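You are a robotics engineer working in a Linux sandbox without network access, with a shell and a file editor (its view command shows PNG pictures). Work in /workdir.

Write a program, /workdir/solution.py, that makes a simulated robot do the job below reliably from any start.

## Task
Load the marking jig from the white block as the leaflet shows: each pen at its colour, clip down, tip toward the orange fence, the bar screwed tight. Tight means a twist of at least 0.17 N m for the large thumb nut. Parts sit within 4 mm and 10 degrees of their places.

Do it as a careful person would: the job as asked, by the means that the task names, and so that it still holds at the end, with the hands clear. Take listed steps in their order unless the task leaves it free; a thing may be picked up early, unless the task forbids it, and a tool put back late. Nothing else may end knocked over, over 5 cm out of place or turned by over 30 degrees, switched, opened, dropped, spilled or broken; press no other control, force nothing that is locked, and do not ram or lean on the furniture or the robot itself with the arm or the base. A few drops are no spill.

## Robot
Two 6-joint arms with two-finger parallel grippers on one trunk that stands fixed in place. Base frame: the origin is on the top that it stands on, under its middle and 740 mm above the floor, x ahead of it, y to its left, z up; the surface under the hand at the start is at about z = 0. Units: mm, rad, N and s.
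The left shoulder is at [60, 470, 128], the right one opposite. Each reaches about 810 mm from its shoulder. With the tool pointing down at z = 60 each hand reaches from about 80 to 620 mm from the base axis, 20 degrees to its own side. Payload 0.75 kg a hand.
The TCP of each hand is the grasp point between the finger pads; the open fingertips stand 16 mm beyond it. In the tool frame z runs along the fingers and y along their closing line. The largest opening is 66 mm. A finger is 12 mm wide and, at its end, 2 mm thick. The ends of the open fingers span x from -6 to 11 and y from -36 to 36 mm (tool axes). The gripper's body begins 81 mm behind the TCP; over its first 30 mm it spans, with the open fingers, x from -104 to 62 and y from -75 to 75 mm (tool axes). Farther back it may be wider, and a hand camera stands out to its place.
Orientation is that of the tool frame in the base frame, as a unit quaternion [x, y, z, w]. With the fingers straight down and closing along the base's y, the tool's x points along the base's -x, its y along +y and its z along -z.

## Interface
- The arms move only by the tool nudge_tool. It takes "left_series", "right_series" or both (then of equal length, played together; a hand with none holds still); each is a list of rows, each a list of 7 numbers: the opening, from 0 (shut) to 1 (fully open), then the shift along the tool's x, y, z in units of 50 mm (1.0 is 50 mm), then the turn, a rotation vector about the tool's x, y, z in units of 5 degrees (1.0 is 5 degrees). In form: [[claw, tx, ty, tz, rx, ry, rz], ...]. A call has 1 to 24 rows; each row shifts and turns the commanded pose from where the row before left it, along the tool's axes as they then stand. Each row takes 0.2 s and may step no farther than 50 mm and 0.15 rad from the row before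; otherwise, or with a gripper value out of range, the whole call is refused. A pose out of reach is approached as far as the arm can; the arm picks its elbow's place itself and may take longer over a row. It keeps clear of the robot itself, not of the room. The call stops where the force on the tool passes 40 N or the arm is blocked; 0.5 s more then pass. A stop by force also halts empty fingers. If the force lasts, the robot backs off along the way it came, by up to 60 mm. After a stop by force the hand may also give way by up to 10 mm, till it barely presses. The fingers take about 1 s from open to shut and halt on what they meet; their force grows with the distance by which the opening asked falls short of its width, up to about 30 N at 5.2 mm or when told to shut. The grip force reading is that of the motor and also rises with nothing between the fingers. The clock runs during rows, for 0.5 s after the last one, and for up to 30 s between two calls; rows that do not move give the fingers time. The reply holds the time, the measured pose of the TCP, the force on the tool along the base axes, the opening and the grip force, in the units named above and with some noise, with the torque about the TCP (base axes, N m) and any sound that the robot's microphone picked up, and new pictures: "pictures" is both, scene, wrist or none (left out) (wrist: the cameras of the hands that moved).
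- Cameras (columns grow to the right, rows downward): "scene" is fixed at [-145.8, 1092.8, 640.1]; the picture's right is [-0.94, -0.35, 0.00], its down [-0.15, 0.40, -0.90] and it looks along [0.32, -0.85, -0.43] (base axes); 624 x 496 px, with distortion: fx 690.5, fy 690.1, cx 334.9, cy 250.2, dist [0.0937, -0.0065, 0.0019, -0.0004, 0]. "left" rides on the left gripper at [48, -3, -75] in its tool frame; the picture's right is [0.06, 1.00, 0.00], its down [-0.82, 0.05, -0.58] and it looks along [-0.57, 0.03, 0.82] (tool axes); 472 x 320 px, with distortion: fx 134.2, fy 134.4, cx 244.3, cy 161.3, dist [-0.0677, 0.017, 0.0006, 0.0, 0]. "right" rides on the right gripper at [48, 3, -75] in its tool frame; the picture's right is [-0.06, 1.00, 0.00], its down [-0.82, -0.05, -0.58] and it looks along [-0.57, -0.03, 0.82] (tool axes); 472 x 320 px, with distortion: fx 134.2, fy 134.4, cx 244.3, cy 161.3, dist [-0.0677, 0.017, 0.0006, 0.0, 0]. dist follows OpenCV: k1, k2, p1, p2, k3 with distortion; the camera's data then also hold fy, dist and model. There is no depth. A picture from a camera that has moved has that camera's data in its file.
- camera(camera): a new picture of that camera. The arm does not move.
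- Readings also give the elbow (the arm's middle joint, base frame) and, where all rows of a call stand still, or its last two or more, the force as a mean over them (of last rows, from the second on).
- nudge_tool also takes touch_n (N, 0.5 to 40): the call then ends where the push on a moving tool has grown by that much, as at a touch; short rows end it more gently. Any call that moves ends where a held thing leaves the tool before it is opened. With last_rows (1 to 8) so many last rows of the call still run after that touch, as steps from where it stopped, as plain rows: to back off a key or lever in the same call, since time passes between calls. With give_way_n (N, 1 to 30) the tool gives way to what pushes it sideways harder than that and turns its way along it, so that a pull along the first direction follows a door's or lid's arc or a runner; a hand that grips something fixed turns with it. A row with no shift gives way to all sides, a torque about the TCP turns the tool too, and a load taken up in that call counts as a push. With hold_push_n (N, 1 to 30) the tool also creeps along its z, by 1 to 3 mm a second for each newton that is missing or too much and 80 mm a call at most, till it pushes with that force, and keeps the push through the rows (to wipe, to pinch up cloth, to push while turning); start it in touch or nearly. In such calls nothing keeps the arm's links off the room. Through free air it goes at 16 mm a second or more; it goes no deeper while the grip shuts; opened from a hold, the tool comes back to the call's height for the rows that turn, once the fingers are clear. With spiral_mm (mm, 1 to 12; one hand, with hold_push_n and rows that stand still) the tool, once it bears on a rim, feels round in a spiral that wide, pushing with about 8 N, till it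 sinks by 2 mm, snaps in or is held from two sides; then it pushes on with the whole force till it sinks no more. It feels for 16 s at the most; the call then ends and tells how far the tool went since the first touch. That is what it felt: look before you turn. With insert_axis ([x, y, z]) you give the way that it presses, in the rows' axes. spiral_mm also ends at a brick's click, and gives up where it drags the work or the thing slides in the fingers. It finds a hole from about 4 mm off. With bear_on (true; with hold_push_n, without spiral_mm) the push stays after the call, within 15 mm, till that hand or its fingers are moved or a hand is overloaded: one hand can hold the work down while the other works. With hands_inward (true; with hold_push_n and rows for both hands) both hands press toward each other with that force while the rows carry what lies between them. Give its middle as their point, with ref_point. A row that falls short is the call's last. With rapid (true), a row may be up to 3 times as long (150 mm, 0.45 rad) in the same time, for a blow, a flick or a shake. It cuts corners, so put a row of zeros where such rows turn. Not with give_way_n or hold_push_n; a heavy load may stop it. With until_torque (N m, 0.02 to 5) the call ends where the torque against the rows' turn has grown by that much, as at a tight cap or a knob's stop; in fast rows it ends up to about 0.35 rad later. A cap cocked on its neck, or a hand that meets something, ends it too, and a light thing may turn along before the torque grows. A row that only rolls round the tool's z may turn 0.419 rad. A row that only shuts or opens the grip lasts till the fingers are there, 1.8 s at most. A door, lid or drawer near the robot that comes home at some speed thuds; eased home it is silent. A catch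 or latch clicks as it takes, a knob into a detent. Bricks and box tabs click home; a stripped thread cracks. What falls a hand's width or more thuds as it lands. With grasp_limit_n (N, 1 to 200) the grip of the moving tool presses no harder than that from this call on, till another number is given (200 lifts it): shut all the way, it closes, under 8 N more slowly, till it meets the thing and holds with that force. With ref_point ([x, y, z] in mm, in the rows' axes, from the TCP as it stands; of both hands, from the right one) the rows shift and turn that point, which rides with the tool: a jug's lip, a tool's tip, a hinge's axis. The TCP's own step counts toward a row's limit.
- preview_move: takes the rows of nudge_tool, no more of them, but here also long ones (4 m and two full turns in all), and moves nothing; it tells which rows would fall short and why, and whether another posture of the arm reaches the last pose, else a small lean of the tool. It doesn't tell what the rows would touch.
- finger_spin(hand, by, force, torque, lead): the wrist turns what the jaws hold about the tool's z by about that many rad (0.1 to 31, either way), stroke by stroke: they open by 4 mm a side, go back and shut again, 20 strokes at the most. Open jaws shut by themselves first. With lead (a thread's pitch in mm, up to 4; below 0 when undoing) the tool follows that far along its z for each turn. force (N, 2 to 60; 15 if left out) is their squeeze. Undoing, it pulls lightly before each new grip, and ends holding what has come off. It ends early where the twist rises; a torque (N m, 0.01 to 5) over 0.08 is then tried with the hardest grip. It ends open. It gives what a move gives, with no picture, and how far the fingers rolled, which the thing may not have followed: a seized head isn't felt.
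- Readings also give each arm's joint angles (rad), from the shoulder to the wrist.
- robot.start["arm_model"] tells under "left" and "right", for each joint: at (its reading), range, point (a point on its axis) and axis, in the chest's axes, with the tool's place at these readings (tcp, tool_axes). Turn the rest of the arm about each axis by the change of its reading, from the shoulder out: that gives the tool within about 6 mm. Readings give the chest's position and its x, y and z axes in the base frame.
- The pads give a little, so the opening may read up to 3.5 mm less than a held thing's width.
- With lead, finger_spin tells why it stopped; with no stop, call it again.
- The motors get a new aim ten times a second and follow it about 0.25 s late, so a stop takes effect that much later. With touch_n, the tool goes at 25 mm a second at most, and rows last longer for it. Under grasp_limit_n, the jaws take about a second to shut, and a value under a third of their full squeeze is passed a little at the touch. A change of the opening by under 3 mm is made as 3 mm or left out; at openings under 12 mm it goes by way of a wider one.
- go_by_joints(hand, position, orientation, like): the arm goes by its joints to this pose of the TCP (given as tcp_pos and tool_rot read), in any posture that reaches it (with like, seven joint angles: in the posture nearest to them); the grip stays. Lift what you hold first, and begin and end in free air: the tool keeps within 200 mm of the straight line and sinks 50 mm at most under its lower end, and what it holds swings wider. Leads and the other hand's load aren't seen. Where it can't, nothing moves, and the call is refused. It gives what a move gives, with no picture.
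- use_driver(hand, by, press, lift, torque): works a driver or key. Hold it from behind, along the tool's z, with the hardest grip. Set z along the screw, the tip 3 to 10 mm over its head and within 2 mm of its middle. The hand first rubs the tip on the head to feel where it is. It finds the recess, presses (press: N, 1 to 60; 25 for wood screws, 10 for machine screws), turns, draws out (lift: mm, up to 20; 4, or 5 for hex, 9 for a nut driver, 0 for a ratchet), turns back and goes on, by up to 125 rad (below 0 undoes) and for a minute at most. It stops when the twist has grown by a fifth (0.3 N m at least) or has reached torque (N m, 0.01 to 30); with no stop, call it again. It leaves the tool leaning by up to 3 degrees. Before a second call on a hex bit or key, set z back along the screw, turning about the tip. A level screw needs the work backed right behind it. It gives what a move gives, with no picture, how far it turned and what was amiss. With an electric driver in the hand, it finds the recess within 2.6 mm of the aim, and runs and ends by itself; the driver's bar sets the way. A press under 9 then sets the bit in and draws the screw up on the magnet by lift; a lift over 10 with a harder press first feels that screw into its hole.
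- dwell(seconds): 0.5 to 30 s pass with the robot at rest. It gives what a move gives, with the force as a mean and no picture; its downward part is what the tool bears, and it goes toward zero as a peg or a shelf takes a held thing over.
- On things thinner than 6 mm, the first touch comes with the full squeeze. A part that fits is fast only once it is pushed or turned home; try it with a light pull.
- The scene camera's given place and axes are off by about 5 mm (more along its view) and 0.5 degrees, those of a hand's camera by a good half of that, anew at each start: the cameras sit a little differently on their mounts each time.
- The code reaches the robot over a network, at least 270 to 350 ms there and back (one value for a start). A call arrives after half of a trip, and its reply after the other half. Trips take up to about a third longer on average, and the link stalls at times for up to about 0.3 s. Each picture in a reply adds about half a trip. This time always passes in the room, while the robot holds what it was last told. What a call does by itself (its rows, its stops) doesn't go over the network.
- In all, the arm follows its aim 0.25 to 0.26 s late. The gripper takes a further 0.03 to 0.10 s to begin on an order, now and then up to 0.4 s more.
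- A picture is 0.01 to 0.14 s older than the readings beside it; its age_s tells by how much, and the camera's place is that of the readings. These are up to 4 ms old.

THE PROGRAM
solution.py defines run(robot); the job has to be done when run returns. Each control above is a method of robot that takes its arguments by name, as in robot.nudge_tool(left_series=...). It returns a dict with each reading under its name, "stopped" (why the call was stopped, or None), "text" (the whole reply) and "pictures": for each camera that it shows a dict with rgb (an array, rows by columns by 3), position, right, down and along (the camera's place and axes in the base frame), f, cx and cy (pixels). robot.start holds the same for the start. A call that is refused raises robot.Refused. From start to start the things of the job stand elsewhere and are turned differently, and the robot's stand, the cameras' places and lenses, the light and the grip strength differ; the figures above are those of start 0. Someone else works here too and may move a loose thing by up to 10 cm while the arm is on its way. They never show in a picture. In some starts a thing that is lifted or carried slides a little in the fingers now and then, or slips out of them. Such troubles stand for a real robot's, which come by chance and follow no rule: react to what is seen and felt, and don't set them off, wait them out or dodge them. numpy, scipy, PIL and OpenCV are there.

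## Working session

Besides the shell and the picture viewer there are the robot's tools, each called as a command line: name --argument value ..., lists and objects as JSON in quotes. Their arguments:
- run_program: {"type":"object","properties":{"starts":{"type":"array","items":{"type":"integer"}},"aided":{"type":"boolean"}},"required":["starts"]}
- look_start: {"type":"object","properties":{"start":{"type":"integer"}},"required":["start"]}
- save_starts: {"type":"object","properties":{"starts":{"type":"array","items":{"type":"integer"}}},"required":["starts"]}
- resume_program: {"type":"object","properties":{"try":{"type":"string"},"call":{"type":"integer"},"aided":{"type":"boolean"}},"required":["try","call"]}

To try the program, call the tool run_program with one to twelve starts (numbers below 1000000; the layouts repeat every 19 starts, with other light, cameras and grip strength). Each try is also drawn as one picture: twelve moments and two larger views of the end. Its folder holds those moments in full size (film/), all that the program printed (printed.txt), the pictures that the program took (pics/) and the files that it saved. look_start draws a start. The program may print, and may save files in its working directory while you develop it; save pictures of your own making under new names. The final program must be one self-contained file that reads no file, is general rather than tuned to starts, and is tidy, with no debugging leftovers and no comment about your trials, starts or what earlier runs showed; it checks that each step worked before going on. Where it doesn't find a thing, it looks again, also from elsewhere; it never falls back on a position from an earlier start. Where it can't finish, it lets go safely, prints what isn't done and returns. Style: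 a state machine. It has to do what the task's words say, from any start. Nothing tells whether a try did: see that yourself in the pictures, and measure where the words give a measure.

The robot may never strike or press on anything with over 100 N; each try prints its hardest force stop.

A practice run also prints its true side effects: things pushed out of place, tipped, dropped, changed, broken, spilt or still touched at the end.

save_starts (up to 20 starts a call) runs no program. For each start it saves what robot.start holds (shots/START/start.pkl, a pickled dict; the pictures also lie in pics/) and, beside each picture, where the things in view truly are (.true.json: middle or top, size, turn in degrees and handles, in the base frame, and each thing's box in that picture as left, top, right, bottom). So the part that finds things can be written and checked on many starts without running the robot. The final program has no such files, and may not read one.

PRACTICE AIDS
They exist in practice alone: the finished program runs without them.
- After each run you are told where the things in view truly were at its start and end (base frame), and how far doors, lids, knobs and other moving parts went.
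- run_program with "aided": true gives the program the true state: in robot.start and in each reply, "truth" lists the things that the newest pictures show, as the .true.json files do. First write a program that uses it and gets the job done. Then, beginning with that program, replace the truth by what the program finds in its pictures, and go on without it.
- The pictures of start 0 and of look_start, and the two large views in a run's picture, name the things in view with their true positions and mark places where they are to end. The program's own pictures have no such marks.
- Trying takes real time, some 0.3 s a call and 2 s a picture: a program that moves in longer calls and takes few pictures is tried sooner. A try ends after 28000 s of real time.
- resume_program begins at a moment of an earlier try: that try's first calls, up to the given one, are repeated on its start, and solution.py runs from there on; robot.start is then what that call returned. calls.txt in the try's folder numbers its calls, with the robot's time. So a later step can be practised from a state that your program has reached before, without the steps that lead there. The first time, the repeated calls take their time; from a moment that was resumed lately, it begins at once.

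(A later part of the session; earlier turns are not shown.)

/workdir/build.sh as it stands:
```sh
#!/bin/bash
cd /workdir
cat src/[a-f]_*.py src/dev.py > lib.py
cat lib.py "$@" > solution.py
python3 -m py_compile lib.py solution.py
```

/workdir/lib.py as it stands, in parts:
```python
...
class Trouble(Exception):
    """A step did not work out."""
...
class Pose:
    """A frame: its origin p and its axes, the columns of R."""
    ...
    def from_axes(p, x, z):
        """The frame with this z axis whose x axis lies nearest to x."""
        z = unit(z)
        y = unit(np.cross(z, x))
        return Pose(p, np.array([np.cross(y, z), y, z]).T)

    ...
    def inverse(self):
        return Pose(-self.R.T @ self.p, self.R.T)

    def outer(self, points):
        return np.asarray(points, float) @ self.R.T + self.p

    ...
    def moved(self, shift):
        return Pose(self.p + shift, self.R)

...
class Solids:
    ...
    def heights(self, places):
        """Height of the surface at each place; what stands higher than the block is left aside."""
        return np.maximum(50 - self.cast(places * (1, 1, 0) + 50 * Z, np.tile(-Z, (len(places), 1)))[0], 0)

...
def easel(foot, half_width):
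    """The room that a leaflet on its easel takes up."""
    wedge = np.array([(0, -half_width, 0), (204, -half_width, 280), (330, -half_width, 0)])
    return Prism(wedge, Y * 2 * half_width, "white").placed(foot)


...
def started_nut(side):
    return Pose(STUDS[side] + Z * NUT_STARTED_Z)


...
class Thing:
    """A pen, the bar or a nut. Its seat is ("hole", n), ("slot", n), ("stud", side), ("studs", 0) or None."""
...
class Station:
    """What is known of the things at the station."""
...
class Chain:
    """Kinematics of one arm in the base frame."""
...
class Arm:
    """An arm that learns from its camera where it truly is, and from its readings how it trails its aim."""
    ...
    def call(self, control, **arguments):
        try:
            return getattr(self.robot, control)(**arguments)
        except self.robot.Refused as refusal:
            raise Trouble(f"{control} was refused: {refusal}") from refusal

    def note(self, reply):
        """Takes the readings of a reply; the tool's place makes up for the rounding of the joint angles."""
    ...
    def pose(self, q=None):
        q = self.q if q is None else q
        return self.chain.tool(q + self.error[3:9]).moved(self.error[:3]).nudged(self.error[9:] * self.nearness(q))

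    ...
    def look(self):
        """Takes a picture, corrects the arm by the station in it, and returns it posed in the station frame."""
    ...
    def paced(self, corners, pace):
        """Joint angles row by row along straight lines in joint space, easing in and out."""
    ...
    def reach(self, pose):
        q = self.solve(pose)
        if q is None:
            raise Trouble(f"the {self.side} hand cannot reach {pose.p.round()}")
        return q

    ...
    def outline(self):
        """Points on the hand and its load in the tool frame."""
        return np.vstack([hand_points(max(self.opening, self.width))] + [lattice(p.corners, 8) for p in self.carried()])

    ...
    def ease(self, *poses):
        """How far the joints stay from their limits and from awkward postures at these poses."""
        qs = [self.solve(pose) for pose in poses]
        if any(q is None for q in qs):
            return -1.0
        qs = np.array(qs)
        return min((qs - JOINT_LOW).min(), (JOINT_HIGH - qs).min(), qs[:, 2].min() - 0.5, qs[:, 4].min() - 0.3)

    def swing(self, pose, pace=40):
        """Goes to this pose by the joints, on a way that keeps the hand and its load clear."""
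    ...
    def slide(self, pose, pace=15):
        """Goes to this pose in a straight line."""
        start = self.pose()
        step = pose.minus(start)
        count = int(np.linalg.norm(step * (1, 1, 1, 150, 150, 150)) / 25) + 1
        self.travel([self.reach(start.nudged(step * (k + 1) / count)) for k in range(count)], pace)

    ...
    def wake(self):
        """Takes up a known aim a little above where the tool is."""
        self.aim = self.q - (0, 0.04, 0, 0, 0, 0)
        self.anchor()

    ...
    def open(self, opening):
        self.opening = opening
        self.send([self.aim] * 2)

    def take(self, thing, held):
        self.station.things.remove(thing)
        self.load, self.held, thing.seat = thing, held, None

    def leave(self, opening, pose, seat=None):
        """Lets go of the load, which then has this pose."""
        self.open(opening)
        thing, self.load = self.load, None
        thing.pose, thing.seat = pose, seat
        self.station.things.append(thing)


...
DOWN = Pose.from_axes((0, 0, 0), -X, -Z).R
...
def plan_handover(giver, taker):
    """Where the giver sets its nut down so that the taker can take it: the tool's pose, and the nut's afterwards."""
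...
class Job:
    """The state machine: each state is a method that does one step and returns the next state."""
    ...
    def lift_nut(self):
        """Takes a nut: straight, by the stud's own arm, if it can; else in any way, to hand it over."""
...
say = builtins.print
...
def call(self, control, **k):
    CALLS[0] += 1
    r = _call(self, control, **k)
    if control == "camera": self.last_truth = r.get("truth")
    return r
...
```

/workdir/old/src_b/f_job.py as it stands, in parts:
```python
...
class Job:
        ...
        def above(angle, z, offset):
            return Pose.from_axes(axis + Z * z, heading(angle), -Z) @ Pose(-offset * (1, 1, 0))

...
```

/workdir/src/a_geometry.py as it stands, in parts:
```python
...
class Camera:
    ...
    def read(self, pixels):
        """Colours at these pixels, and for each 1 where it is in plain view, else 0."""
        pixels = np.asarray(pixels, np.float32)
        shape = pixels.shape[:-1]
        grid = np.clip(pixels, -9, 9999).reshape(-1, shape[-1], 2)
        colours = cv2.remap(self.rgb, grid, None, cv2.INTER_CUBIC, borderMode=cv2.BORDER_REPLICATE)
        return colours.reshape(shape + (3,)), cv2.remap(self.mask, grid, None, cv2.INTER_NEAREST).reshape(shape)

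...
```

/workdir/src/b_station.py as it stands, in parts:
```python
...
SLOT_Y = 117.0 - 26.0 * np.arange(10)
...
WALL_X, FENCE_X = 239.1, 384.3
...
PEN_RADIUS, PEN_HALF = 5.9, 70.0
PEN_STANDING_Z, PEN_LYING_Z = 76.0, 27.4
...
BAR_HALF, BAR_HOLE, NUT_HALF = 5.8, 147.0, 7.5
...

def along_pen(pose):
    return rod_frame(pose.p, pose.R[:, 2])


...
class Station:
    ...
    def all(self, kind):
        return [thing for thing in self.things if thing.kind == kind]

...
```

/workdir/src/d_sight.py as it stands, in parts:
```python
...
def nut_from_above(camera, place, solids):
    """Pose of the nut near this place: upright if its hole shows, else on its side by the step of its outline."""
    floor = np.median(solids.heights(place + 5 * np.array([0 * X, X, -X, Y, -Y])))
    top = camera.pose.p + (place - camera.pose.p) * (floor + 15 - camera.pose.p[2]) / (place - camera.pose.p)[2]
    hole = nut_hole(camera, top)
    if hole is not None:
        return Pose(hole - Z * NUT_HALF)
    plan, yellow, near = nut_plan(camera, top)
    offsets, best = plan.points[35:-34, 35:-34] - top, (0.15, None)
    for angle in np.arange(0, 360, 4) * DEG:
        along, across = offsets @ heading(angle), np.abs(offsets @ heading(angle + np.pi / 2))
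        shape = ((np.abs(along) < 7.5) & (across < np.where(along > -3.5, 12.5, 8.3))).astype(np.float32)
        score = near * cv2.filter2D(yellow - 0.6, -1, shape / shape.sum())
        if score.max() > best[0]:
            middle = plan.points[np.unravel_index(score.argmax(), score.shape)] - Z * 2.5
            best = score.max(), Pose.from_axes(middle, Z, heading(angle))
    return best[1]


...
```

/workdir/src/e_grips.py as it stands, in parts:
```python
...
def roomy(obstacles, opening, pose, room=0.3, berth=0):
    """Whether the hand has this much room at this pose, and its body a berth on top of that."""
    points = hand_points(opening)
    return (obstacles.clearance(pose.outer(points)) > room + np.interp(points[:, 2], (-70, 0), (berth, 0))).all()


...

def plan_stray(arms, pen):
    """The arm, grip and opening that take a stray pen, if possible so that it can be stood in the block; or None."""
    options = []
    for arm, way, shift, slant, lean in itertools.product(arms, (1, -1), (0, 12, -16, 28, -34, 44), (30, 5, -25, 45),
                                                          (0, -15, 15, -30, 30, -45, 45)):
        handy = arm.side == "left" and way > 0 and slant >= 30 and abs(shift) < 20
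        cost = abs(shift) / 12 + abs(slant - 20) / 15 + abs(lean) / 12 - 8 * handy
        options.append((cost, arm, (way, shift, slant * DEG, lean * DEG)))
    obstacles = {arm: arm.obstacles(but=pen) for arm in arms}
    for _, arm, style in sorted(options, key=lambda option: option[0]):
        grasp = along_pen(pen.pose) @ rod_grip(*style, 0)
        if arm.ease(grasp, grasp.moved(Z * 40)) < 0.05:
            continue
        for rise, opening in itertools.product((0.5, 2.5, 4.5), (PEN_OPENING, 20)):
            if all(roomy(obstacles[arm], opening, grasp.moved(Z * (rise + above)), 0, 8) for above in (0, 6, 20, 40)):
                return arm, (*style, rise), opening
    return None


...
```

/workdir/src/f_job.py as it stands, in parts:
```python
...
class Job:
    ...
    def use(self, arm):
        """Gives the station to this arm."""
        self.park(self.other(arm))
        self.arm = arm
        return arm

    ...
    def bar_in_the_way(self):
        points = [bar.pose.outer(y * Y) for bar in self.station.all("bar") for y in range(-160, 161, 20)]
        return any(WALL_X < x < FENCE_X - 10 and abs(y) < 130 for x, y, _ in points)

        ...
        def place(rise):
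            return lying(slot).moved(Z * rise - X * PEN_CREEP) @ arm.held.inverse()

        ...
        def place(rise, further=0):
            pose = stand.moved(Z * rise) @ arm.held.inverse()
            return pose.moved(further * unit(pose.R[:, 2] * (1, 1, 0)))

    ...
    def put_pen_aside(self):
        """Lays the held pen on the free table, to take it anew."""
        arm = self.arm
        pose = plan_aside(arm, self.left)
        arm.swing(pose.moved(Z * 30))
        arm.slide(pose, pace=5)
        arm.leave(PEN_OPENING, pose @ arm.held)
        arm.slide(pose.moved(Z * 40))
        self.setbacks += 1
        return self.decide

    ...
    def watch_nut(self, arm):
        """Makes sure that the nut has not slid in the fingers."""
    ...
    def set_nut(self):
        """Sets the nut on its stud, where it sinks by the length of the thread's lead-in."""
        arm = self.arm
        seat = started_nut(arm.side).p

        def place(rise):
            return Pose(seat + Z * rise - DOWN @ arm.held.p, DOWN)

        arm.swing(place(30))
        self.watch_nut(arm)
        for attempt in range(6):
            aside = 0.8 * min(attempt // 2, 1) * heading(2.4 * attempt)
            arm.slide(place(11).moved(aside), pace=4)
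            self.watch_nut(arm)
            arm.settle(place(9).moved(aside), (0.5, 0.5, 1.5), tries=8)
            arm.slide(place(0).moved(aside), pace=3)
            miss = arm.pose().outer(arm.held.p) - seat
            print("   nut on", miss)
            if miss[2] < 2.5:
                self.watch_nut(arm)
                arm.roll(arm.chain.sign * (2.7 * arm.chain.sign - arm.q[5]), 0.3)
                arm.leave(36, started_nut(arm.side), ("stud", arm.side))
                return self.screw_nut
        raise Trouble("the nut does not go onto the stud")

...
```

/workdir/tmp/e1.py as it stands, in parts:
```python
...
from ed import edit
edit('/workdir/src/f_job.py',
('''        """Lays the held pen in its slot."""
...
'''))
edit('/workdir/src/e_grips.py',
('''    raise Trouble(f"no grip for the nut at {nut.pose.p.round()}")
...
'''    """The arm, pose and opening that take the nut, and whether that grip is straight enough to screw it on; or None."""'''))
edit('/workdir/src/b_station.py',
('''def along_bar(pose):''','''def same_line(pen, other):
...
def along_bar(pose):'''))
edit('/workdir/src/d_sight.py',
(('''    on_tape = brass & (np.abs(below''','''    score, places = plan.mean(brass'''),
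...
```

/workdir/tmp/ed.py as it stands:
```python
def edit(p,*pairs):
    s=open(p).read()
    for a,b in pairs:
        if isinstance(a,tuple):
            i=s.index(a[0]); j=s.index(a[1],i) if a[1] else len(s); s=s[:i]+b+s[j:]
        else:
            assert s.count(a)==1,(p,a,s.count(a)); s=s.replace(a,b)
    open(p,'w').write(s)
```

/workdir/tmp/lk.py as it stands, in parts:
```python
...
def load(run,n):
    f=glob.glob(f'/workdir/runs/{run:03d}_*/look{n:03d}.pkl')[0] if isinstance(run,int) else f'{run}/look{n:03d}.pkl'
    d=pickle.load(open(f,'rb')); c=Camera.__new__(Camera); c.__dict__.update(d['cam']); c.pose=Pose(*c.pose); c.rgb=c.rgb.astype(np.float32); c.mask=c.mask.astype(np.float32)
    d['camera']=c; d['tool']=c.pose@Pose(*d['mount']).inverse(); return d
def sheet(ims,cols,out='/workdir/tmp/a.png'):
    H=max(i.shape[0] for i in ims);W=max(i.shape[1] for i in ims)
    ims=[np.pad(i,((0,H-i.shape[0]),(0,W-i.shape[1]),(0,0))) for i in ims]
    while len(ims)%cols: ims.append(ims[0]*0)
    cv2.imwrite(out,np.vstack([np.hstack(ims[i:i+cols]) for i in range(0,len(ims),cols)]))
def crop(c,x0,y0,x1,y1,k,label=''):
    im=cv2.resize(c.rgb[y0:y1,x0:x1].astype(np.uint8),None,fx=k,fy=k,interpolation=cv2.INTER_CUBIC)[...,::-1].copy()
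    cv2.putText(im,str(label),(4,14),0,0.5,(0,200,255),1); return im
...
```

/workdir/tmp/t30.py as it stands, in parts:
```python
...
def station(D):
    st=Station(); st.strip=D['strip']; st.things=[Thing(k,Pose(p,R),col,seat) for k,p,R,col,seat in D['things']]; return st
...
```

View /workdir/runs/044_start170/film.png

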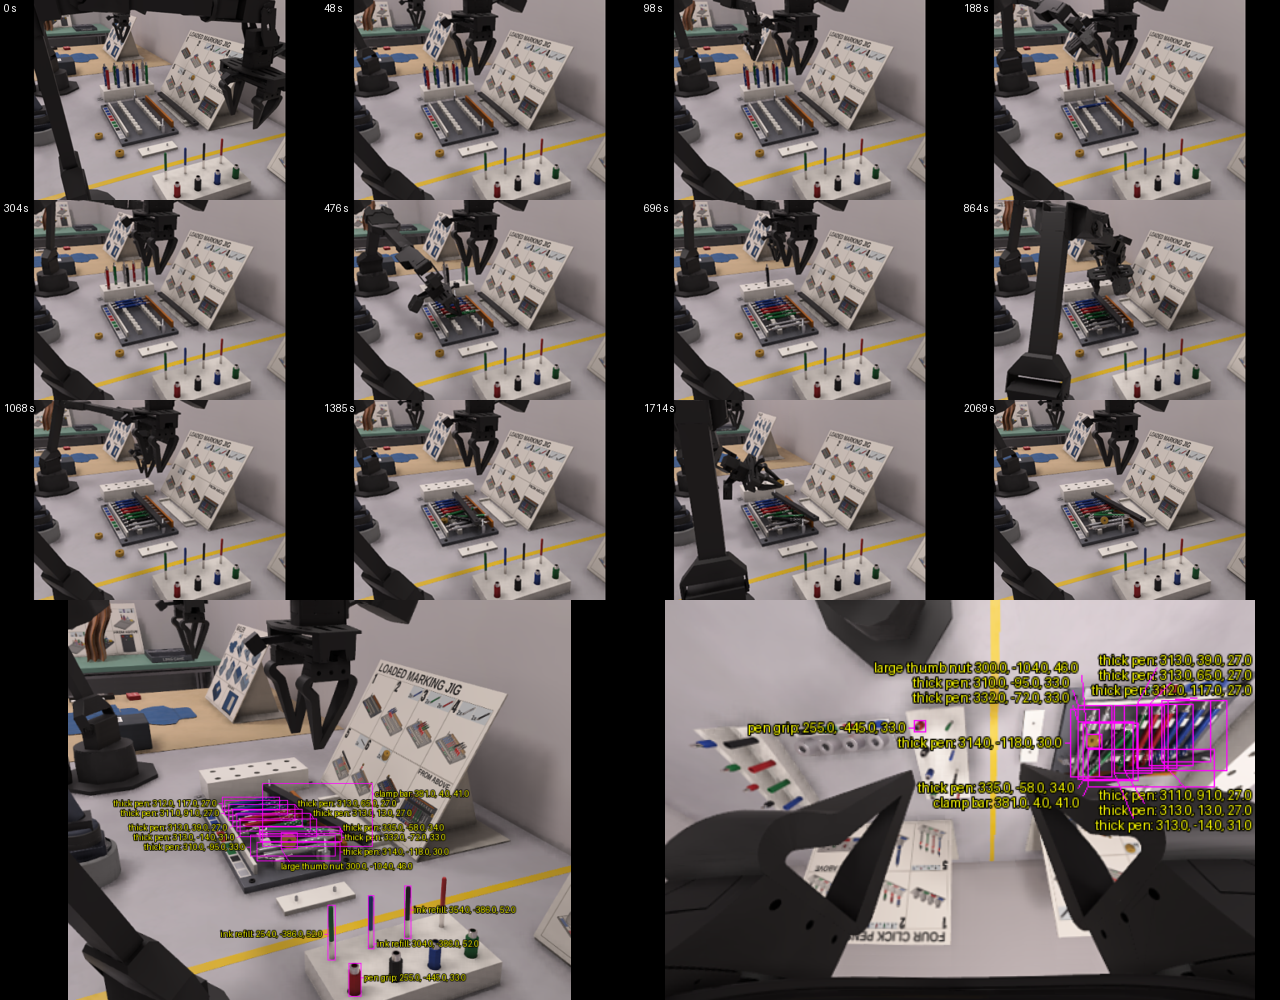

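```bash
cd /workdir && grep -h -A3 "nut plan" runs/03[5-8]*/log.txt runs/04[0-3]*/log.txt | grep "nut shift" | awk '{gsub(/[\[\]]/," "); print int(sqrt($3*$3+$4*$4)*2)/2}' | sort -n | uniq -c; grep -n "def heights" -B32 -A16 src/a_geometry.py | sed -n 1,70p; python3 - <<'E'
import sys; sys.path.insert(0,'/workdir/tmp')
from lk import *
import re
txt=open('runs/044_start170/log.txt').read()
ims=[]
for m in re.finditer(r'== lift_nut t (1216|1305|1791|1395|1[89]\d\d).*?(?=\n==)',txt,re.S):
    ns=[int(x) for x in re.findall(r'look (\d+) ',m.group(0))][:2]
    for n in ns:
        D=load('runs/044_start170',n); ims.append(crop(D['camera'],130,90,360,300,1.3,n))
        say(n,[(t['centre'],t['tilt']) for t in D['truth'] if 'nut' in t['name']])
sheet(ims[:12],4)
E
```

```text
    118 0
     85 0.5
      4 1
      1 9.5
235-        return offsets, strength * reads[1][1]
236-
237-
238-class Solids:
239-    """Prisms that hide one another; only those of `subject` give edges."""
240-
241-    def __init__(self, subject, others=()):
242-        prisms = list(subject) + list(others)
243-        counts = [len(p.normals) for p in prisms]
244-        self.normals = np.vstack([p.normals for p in prisms]).astype(np.float32)
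245-        self.offsets = np.concatenate([p.offsets for p in prisms]).astype(np.float32)
246-        self.first = np.cumsum([0] + counts[:-1])
247-        self.owner = np.repeat(np.arange(len(prisms)), counts)
248-        self.low, self.high = (np.array([end(p.corners, 0) for p in prisms]) for end in (np.min, np.max))
249-        shade = np.interp(self.normals[:, 2], [-1, 0, 0.7, 1], [0.4, 0.6, 0.88, 1])
250-        shade[np.array([p.paint in UNSHADED for p in prisms])[self.owner]] = 0.95
251-        self.colours = np.array([PAINT[p.paint] for p in prisms])[self.owner] * shade[:, None]
252-        self.lines = np.concatenate([p.edges for p in subject])
253-        self.line_owner = np.repeat(np.arange(len(subject)), [len(p.edges) for p in subject])
254-
255-    def cast(self, origin, rays):
256-        """For each ray the distance to the first prism, that prism and the face it meets."""
257-        slant = rays.astype(np.float32) @ self.normals.T
258-        slant[np.abs(slant) < 1e-7] = 1e-7
259-        reach = (self.offsets - origin.astype(np.float32) @ self.normals.T) / slant
260-        entries = np.where(slant < 0, reach, -1e9)
261-        enter = np.maximum.reduceat(entries, self.first, 1)
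262-        leave = np.minimum.reduceat(np.where(slant > 0, reach, 1e9), self.first, 1)
263-        enter = np.where((enter <= leave) & (enter > 0), enter, 1e9)
264-        prism = enter.argmin(1)
265-        return enter.min(1), prism, np.where(self.owner == prism[:, None], entries, -2e9).argmax(1)
266-
267:    def heights(self, places):
268-        """Height of the surface at each place; what stands higher than the block is left aside."""
269-        return np.maximum(50 - self.cast(places * (1, 1, 0) + 50 * Z, np.tile(-Z, (len(places), 1)))[0], 0)
270-
271-    def clearance(self, points):
272-        """A lower bound of each point's distance from the prisms, 30 at most; below 0 inside one."""
273-        near = ((points.min(0) < self.high + 30) & (points.max(0) > self.low - 30)).all(1)[self.owner]
274-        first = np.flatnonzero(np.diff(self.owner[near], prepend=-1))
275-        heights = self.normals[near] @ points.T.astype(np.float32) - self.offsets[near, None]
276-        return np.maximum.reduceat(heights, first).min(0, initial=30)
277-
278-    def edges(self, camera, gap):
279-        """The visible edges that stand out, sampled about `gap` pixels apart."""
280-        eye = camera.pose.p
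281-        starts, spans = self.lines[:, 0], self.lines[:, 1] - self.lines[:, 0]
282-        ranges = np.maximum(np.linalg.norm(starts + spans / 2 - eye, axis=1), 30)
283-        counts = np.minimum(np.linalg.norm(spans, axis=1) * camera.focal[0] / ranges / gap + 0.7, 80).astype(int)
41 [(array([250., -49.,  37.]), 137), (array([-562.,  892., -727.]), 90)]
42 [(array([250., -49.,  37.]), 137), (array([-562.,  892., -727.]), 90)]
48 [(array([249., -27.,  39.]), 155), (array([-562.,  892., -727.]), 90)]
49 [(array([249., -27.,  39.]), 155), (array([-562.,  892., -727.]), 90)]
55 [(array([252., -31.,  20.]), 0), (array([-562.,  892., -727.]), 90)]
56 [(array([252., -31.,  20.]), 0), (array([-562.,  892., -727.]), 90)]
90 [(array([ 302., -101.,   38.]), 44), (array([-562.,  892., -727.]), 90)]
91 [(array([ 302., -101.,   38.]), 44), (array([-562.,  892., -727.]), 90)]
92 [(array([ 302., -101.,   38.]), 44), (array([-562.,  892., -727.]), 90)]
97 [(array([ 300., -104.,   46.]), 74), (array([-562.,  892., -727.]), 90)]
98 [(array([ 300., -104.,   46.]), 74), (array([-562.,  892., -727.]), 90)]
99 [(array([ 300., -104.,   46.]), 74), (array([-562.,  892., -727.]), 90)]
104 [(array([ 300., -104.,   46.]), 74), (array([-562.,  892., -727.]), 90)]
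105 [(array([ 300., -104.,   46.]), 74), (array([-562.,  892., -727.]), 90)]
106 [(array([ 300., -104.,   46.]), 74), (array([-562.,  892., -727.]), 90)]
107 [(array([ 300., -104.,   46.]), 74), (array([-562.,  892., -727.]), 90)]
```

View /workdir/tmp/a.png

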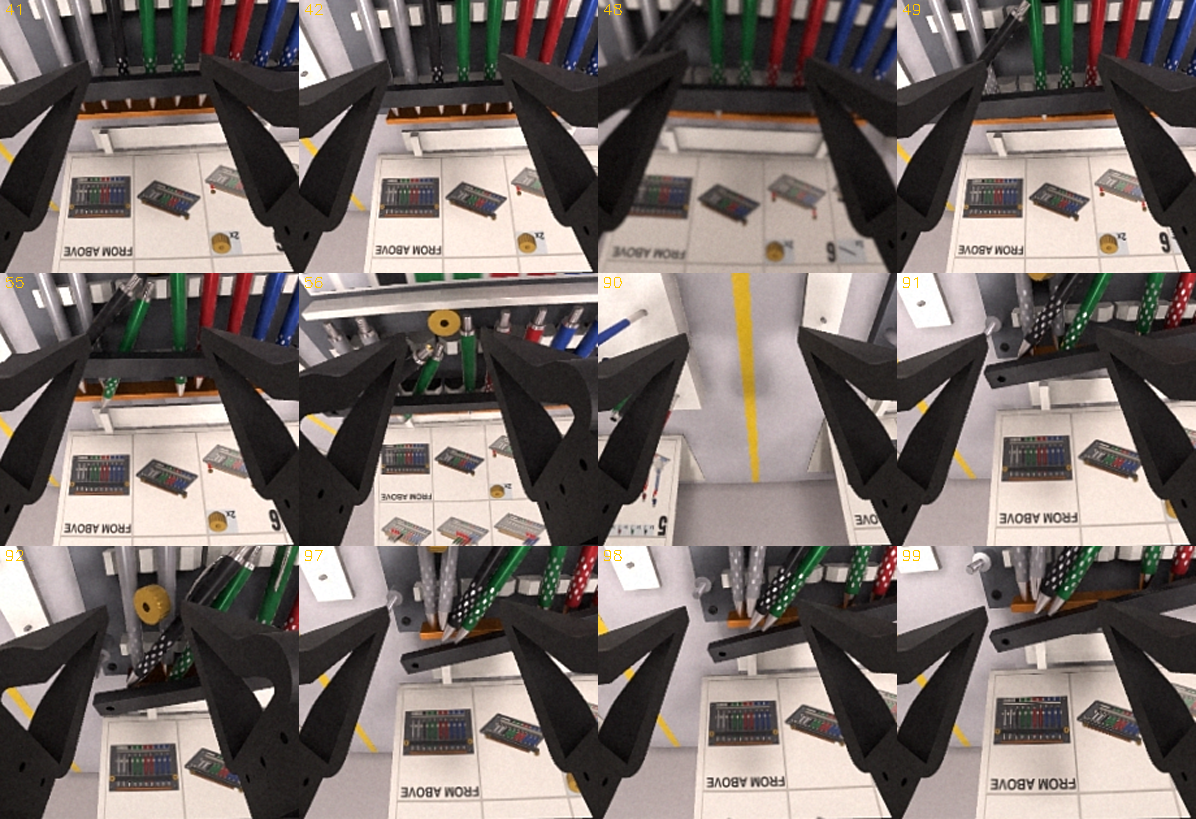

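```bash
cd /workdir && python3 - <<'E'
import sys; sys.path.insert(0,'/workdir/tmp')
from ed import edit
edit('/workdir/src/b_station.py',
("""def along_pen(pose):
""","""def over_pens(places, margin=0):
    \"\"\"Whether places lie over the row of pens, seen from above.\"\"\"
    return (np.abs(places[..., :2] - ((WALL_X + FENCE_X) / 2, 0)) < np.add((FENCE_X - WALL_X) / 2, margin), ).all(-1)


def along_pen(pose):
"""))
edit('/workdir/src/b_station.py',
("""    return (np.abs(places[..., :2] - ((WALL_X + FENCE_X) / 2, 0)) < np.add((FENCE_X - WALL_X) / 2, margin), ).all(-1)
""","""    x, y = places[..., 0], places[..., 1]
    return (WALL_X - margin < x) & (x < FENCE_X + margin) & (np.abs(y) < SLOT_Y[0] + PEN_RADIUS + margin)
"""))
edit('/workdir/src/d_sight.py',
("""    \"\"\"Pose of the nut near this place: upright if its hole shows, else on its side by the step of its outline.\"\"\"
    floor = np.median(solids.heights(place + 5 * np.array([0 * X, X, -X, Y, -Y])))
    top = camera.pose.p + (place - camera.pose.p) * (floor + 15 - camera.pose.p[2]) / (place - camera.pose.p)[2]
""","""    \"\"\"Pose of the nut near this place: upright if its hole shows, else on its side by the step of its outline.

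    On the pens it tips into a gap, so there it counts as lying on its side, with its axis across them.\"\"\"
    floor = np.median(solids.heights(place + 5 * np.array([0 * X, X, -X, Y, -Y])))
    floor = max(floor, PEN_LYING_Z + 2) if over_pens(place) else floor
    top = camera.pose.p + (place - camera.pose.p) * (floor + 15 - camera.pose.p[2]) / (place - camera.pose.p)[2]
    if over_pens(place):
        return Pose.from_axes(top - Z * NUT_HALF, Z, Y)
"""))
edit('/workdir/src/e_grips.py',
("""def plan_stray(arms, pen):
""","""def way_round(arm, goal):
    \"\"\"Poses of the tool that take a nut to the goal round the loaded pens rather than over them.\"\"\"
    obstacles, corners = arm.obstacles(), [Pose((x, y, 70), goal.R) for x in (175, 425) for y in (-185, 185)]
    corners = [pose for pose in corners if arm.ease(pose) > 0.08 and roomy(obstacles, 30, pose, 10)]

    def cost(way):
        places = [pose.p for pose in (arm.pose(), *way)]
        points = np.vstack([np.linspace(a, b, 40) for a, b in zip(places, places[1:])])
        return np.linalg.norm(np.diff(points, axis=0), axis=1) @ (1 + 10 * over_pens(points[1:], 20))

    return min(([*way, goal] for count in range(3) for way in itertools.permutations(corners, count)), key=cost)


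def plan_stray(arms, pen):
"""))
edit('/workdir/src/f_job.py',
("""        arm.swing(pose.moved(Z * 30))
        arm.look()
        arm.slide(pose, pace=5)
        arm.leave(38, after)
""","""        for stop in way_round(arm, pose.moved(Z * 30)):
            arm.swing(stop, pace=25)
        arm.look()
        arm.slide(pose, pace=5)
        arm.leave(38, after)
"""),
("""        arm.swing(place(30))
        self.watch_nut(arm)
""","""        for stop in way_round(arm, place(30)):
            arm.swing(stop, pace=25)
        self.watch_nut(arm)
"""),
("""        return any(WALL_X < x < FENCE_X - 10 and abs(y) < 130 for x, y, _ in points)""",
"""        return any(WALL_X < x < FENCE_X - 10 and abs(y) < 130 for x, y, _ in points)"""))
E
./build.sh; cat > tmp/t31.py <<'E'
# ways round for the nut, from saved looks
import sys; sys.path.insert(0,'/workdir/tmp')
from lk import *
import re, lib, time
import matplotlib; matplotlib.use('Agg'); import matplotlib.pyplot as plt
E
python3 -c "import matplotlib" ; ls tmp/t2*.py | head -20; grep -l "Arm(" tmp/*.py | head
```

```text
tmp/t2.py
tmp/t20.py
tmp/t21.py
tmp/t22.py
tmp/t23.py
tmp/t24.py
tmp/t25.py
tmp/t26.py
tmp/t27.py
tmp/t28.py
tmp/t29.py
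tmp/fin.py
tmp/final.py
tmp/oldlib.pyTraceback (most recent call last):
  File "<string>", line 1, in <module>
    import matplotlib
ModuleNotFoundError: No module named 'matplotlib'
```

```bash
cd /workdir && cat > tmp/t31.py <<'E'
# ways round for the nut, from saved looks
import sys; sys.path.insert(0,'/workdir/tmp')
from lk import *
import re, lib, time
lib.print=lambda *a,**k:None
from multiprocessing import Pool
def arm_of(D):
    st=Station(); st.strip=D['strip']; st.things=[Thing(k,Pose(p,R),col,seat) for k,p,R,col,seat in D['things']]
    st.easel=easel(Pose((480,0,0)),250)
    a=Arm.__new__(Arm); a.side=D['side']; a.station=st; a.chain=Chain(a.side); a.q=D['q'].copy(); a.error=D['error'].copy(); a.seen_at=a.q.copy()
    a.berth=0; a.width=23.3; a.opening=0; a.load=a.held=None; a.track=[]
    def travel(corners,pace=30):
        a.track+=[a.pose(q).outer(a.held.p) for q in a.paced([a.q]+list(corners),pace)]; a.q=corners[-1]
    a.travel=travel
    return a
def job(x):
    d,n,state=x; D=load(d,n); a=arm_of(D)
    nut=min([t for t in a.station.all('nut') if not t.seat],key=lambda t:np.linalg.norm(t.pose.p-a.pose().p))
    a.take(nut,a.pose().inverse()@nut.pose); a.q=a.reach(a.pose().moved(Z*45))
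    t=time.time()
    if state=='set_nut': goal=Pose(started_nut(a.side).p+Z*30-DOWN@a.held.p,DOWN)
    else:
        a.q=a.reach(a.pose().moved(Z*12))
        o=arm_of(dict(D,side='left' if a.side=='right' else 'right',error=np.r_[D['error'][:3],np.zeros(12)]))
        goal=plan_handover(a,o)[0].moved(Z*30)
    try:
        for stop in way_round(a,goal): a.swing(stop,25)
    except Trouble as e: say(d,n,e)
    return np.array(a.track),a.side,time.time()-t
if __name__=='__main__':
    jobs=[]
    for f in sorted(glob.glob('/workdir/runs/04[23]*/log.txt')):
        txt=open(f).read()
        for m in re.finditer(r'== lift_nut[^=]*?\n== (set_nut|hand_nut_over)',txt):
            jobs.append((f[:-8],int(re.findall(r'look (\d+) ',m.group(0))[-1]),m.group(1)))
    R=Pool(2).map(job,jobs); im=np.full((600,800,3),255,np.uint8)
    P=lambda p:(int(400-p[1]*1.2),int(600-p[0]*1.2))
    cv2.rectangle(im,P((210,160)),P((397,-160)),(0,0,0)); cv2.rectangle(im,P((239,123)),P((384,-123)),(0,150,0)); cv2.rectangle(im,P((235,300)),P((455,210)),(0,0,0))
    for tr,side,t in R:
        if len(tr): cv2.polylines(im,[np.array([P(p) for p in tr])],False,(255,0,0) if side=='left' else (0,0,255))
    cv2.imwrite('/workdir/tmp/a.png',im); say(len(R),'max z',sorted(round(tr[:,2].max()) for tr,_,_ in R if len(tr)),'max t',max(t for *_,t in R))
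E
python3 tmp/t31.py
```

```text
Traceback (most recent call last):
  File "/workdir/tmp/t31.py", line 41, in <module>
    cv2.imwrite('/workdir/tmp/a.png',im); say(len(R),'max z',sorted(round(tr[:,2].max()) for tr,_,_ in R if len(tr)),'max t',max(t for *_,t in R))
                                                                                                                             ~~~^^^^^^^^^^^^^^^^^
ValueError: max() iterable argument is empty
```

View /workdir/tmp/a.png

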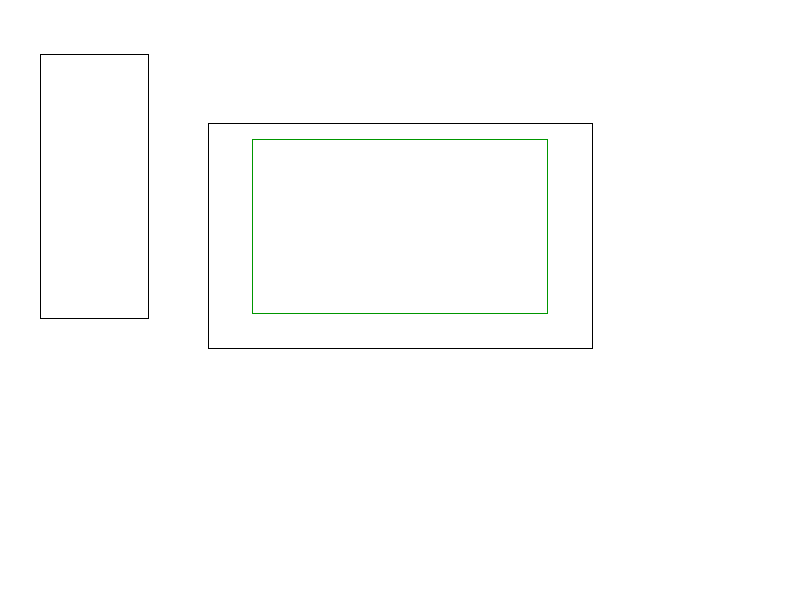

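```bash
cd /workdir && sed -i "s/== lift_nut\[^=\]\*?\\\\n== (set_nut|hand_nut_over)/== lift_nut(?:(?!\\\\n==)[\\\\s\\\\S])*\\\\n== (set_nut|hand_nut_over)/" tmp/t31.py && grep -n finditer tmp/t31.py && python3 tmp/t31.py
```

```text
34:        for m in re.finditer(r'== lift_nut(?:(?!\n==)[\s\S])*\n== (set_nut|hand_nut_over)',txt):
75 max z [63, 64, 64, 64, 64, 64, 64, 64, 64, 64, 64, 65, 67, 67, 69, 69, 69, 71, 87, 90, 90, 90, 90, 90, 90, 90, 90, 90, 90, 90, 90, 90, 90, 90, 90, 90, 90, 90, 90, 90, 90, 90, 90, 90, 90, 91, 91, 91, 91, 91, 91, 91, 91, 91, 91, 91, 91, 91, 91, 91, 91, 91, 91, 91, 91, 91, 91, 91, 92, 92, 94, 94, 102, 108, 113] max t 6.619812250137329
```

View /workdir/tmp/a.png

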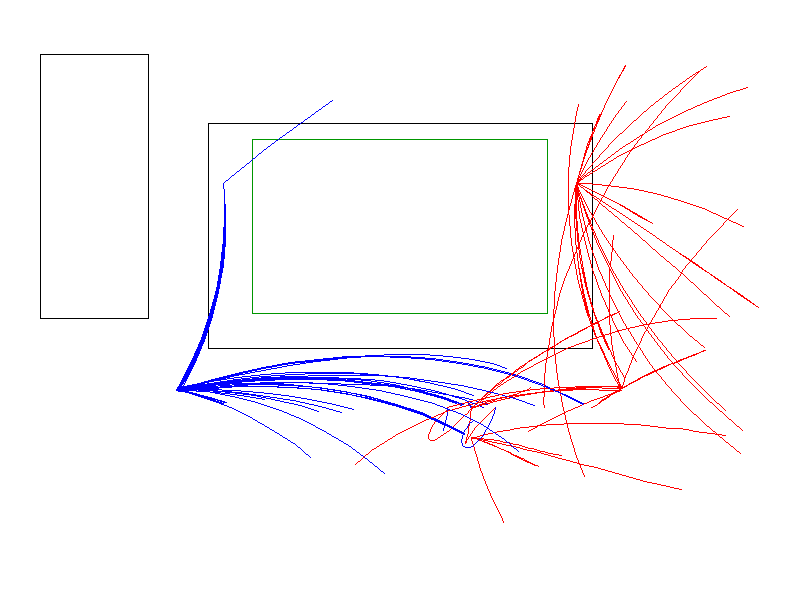

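```bash
cd /workdir && sed -i 's/for x in (175, 425) for y in (-185, 185)/for x in (160, 425) for y in (-185, 185)/' src/e_grips.py && cat > src/x17.py <<'E'

import random
SPAN = dict(bar=(8, 26), nut=(7, 30))
_take, _nudge = Arm.take, Arm.nudge
DICE = random.Random(0)
LEFT = dict(pen=0, bar=0, nut=0, perch=0)
def take(self, thing, held):
    _take(self, thing, held)
    self.drop_in = DICE.randint(*SPAN[thing.kind]) if LEFT[thing.kind] > 0 else None
def nudge(self, rows, aim, **options):
    if self.load and getattr(self, "drop_in", None) is not None:
        if len(rows) > self.drop_in:
            k, self.drop_in = min(self.drop_in, 20), None
            LEFT[self.load.kind] -= 1
            rows = rows[:k] + [[0.1 + self.width / 66, 0, 0, 0, 0, 0, 0]] * 2 + [[0.0] * 7] * 2
            self.note(self.call("nudge_tool", **{self.side + "_series": rows}))
            where = self.pose() @ self.held
            self.wake()
            raise Trouble(f"TEST DROP {self.load.kind} row {k} at {where.p.round()} w {self.width}")
        self.drop_in -= len(rows)
    return _nudge(self, rows, aim, **options)
Arm.take, Arm.nudge = take, nudge
_wake_up = Job.wake_up
def wake_up(self):
    DICE.seed(int(np.asarray(self.robot.start["pictures"]["left"]["rgb"]).sum()))
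    LEFT.update(dict(bar=1, nut=1) if DICE.random() < 0.5 else dict(nut=1, perch=1))
    return _wake_up(self)
Job.wake_up = wake_up
_set_nut = Job.set_nut
def set_nut(self):
    arm = self.arm
    if not LEFT["perch"] or LEFT["nut"] or arm.side == "right":
        return _set_nut(self)
    LEFT["perch"] -= 1
    spot = np.array([DICE.uniform(255, 315), DICE.uniform(0, 110), 52])
    arm.swing(Pose(spot - DOWN @ arm.held.p, DOWN))
    rows = [[0.1 + arm.width / 66, 0, 0, 0, 0, 0, 0]] * 2 + [[0.0] * 7] * 2
    arm.note(arm.call("nudge_tool", **{arm.side + "_series": rows}))
    arm.wake()
    raise Trouble(f"TEST DROP on the pens at {spot.round()} w {arm.width}")
Job.set_nut = set_nut
_give = Job.run
PATIENCE = 6
E
./build.sh src/x17.py
```

```text
(no output)
```

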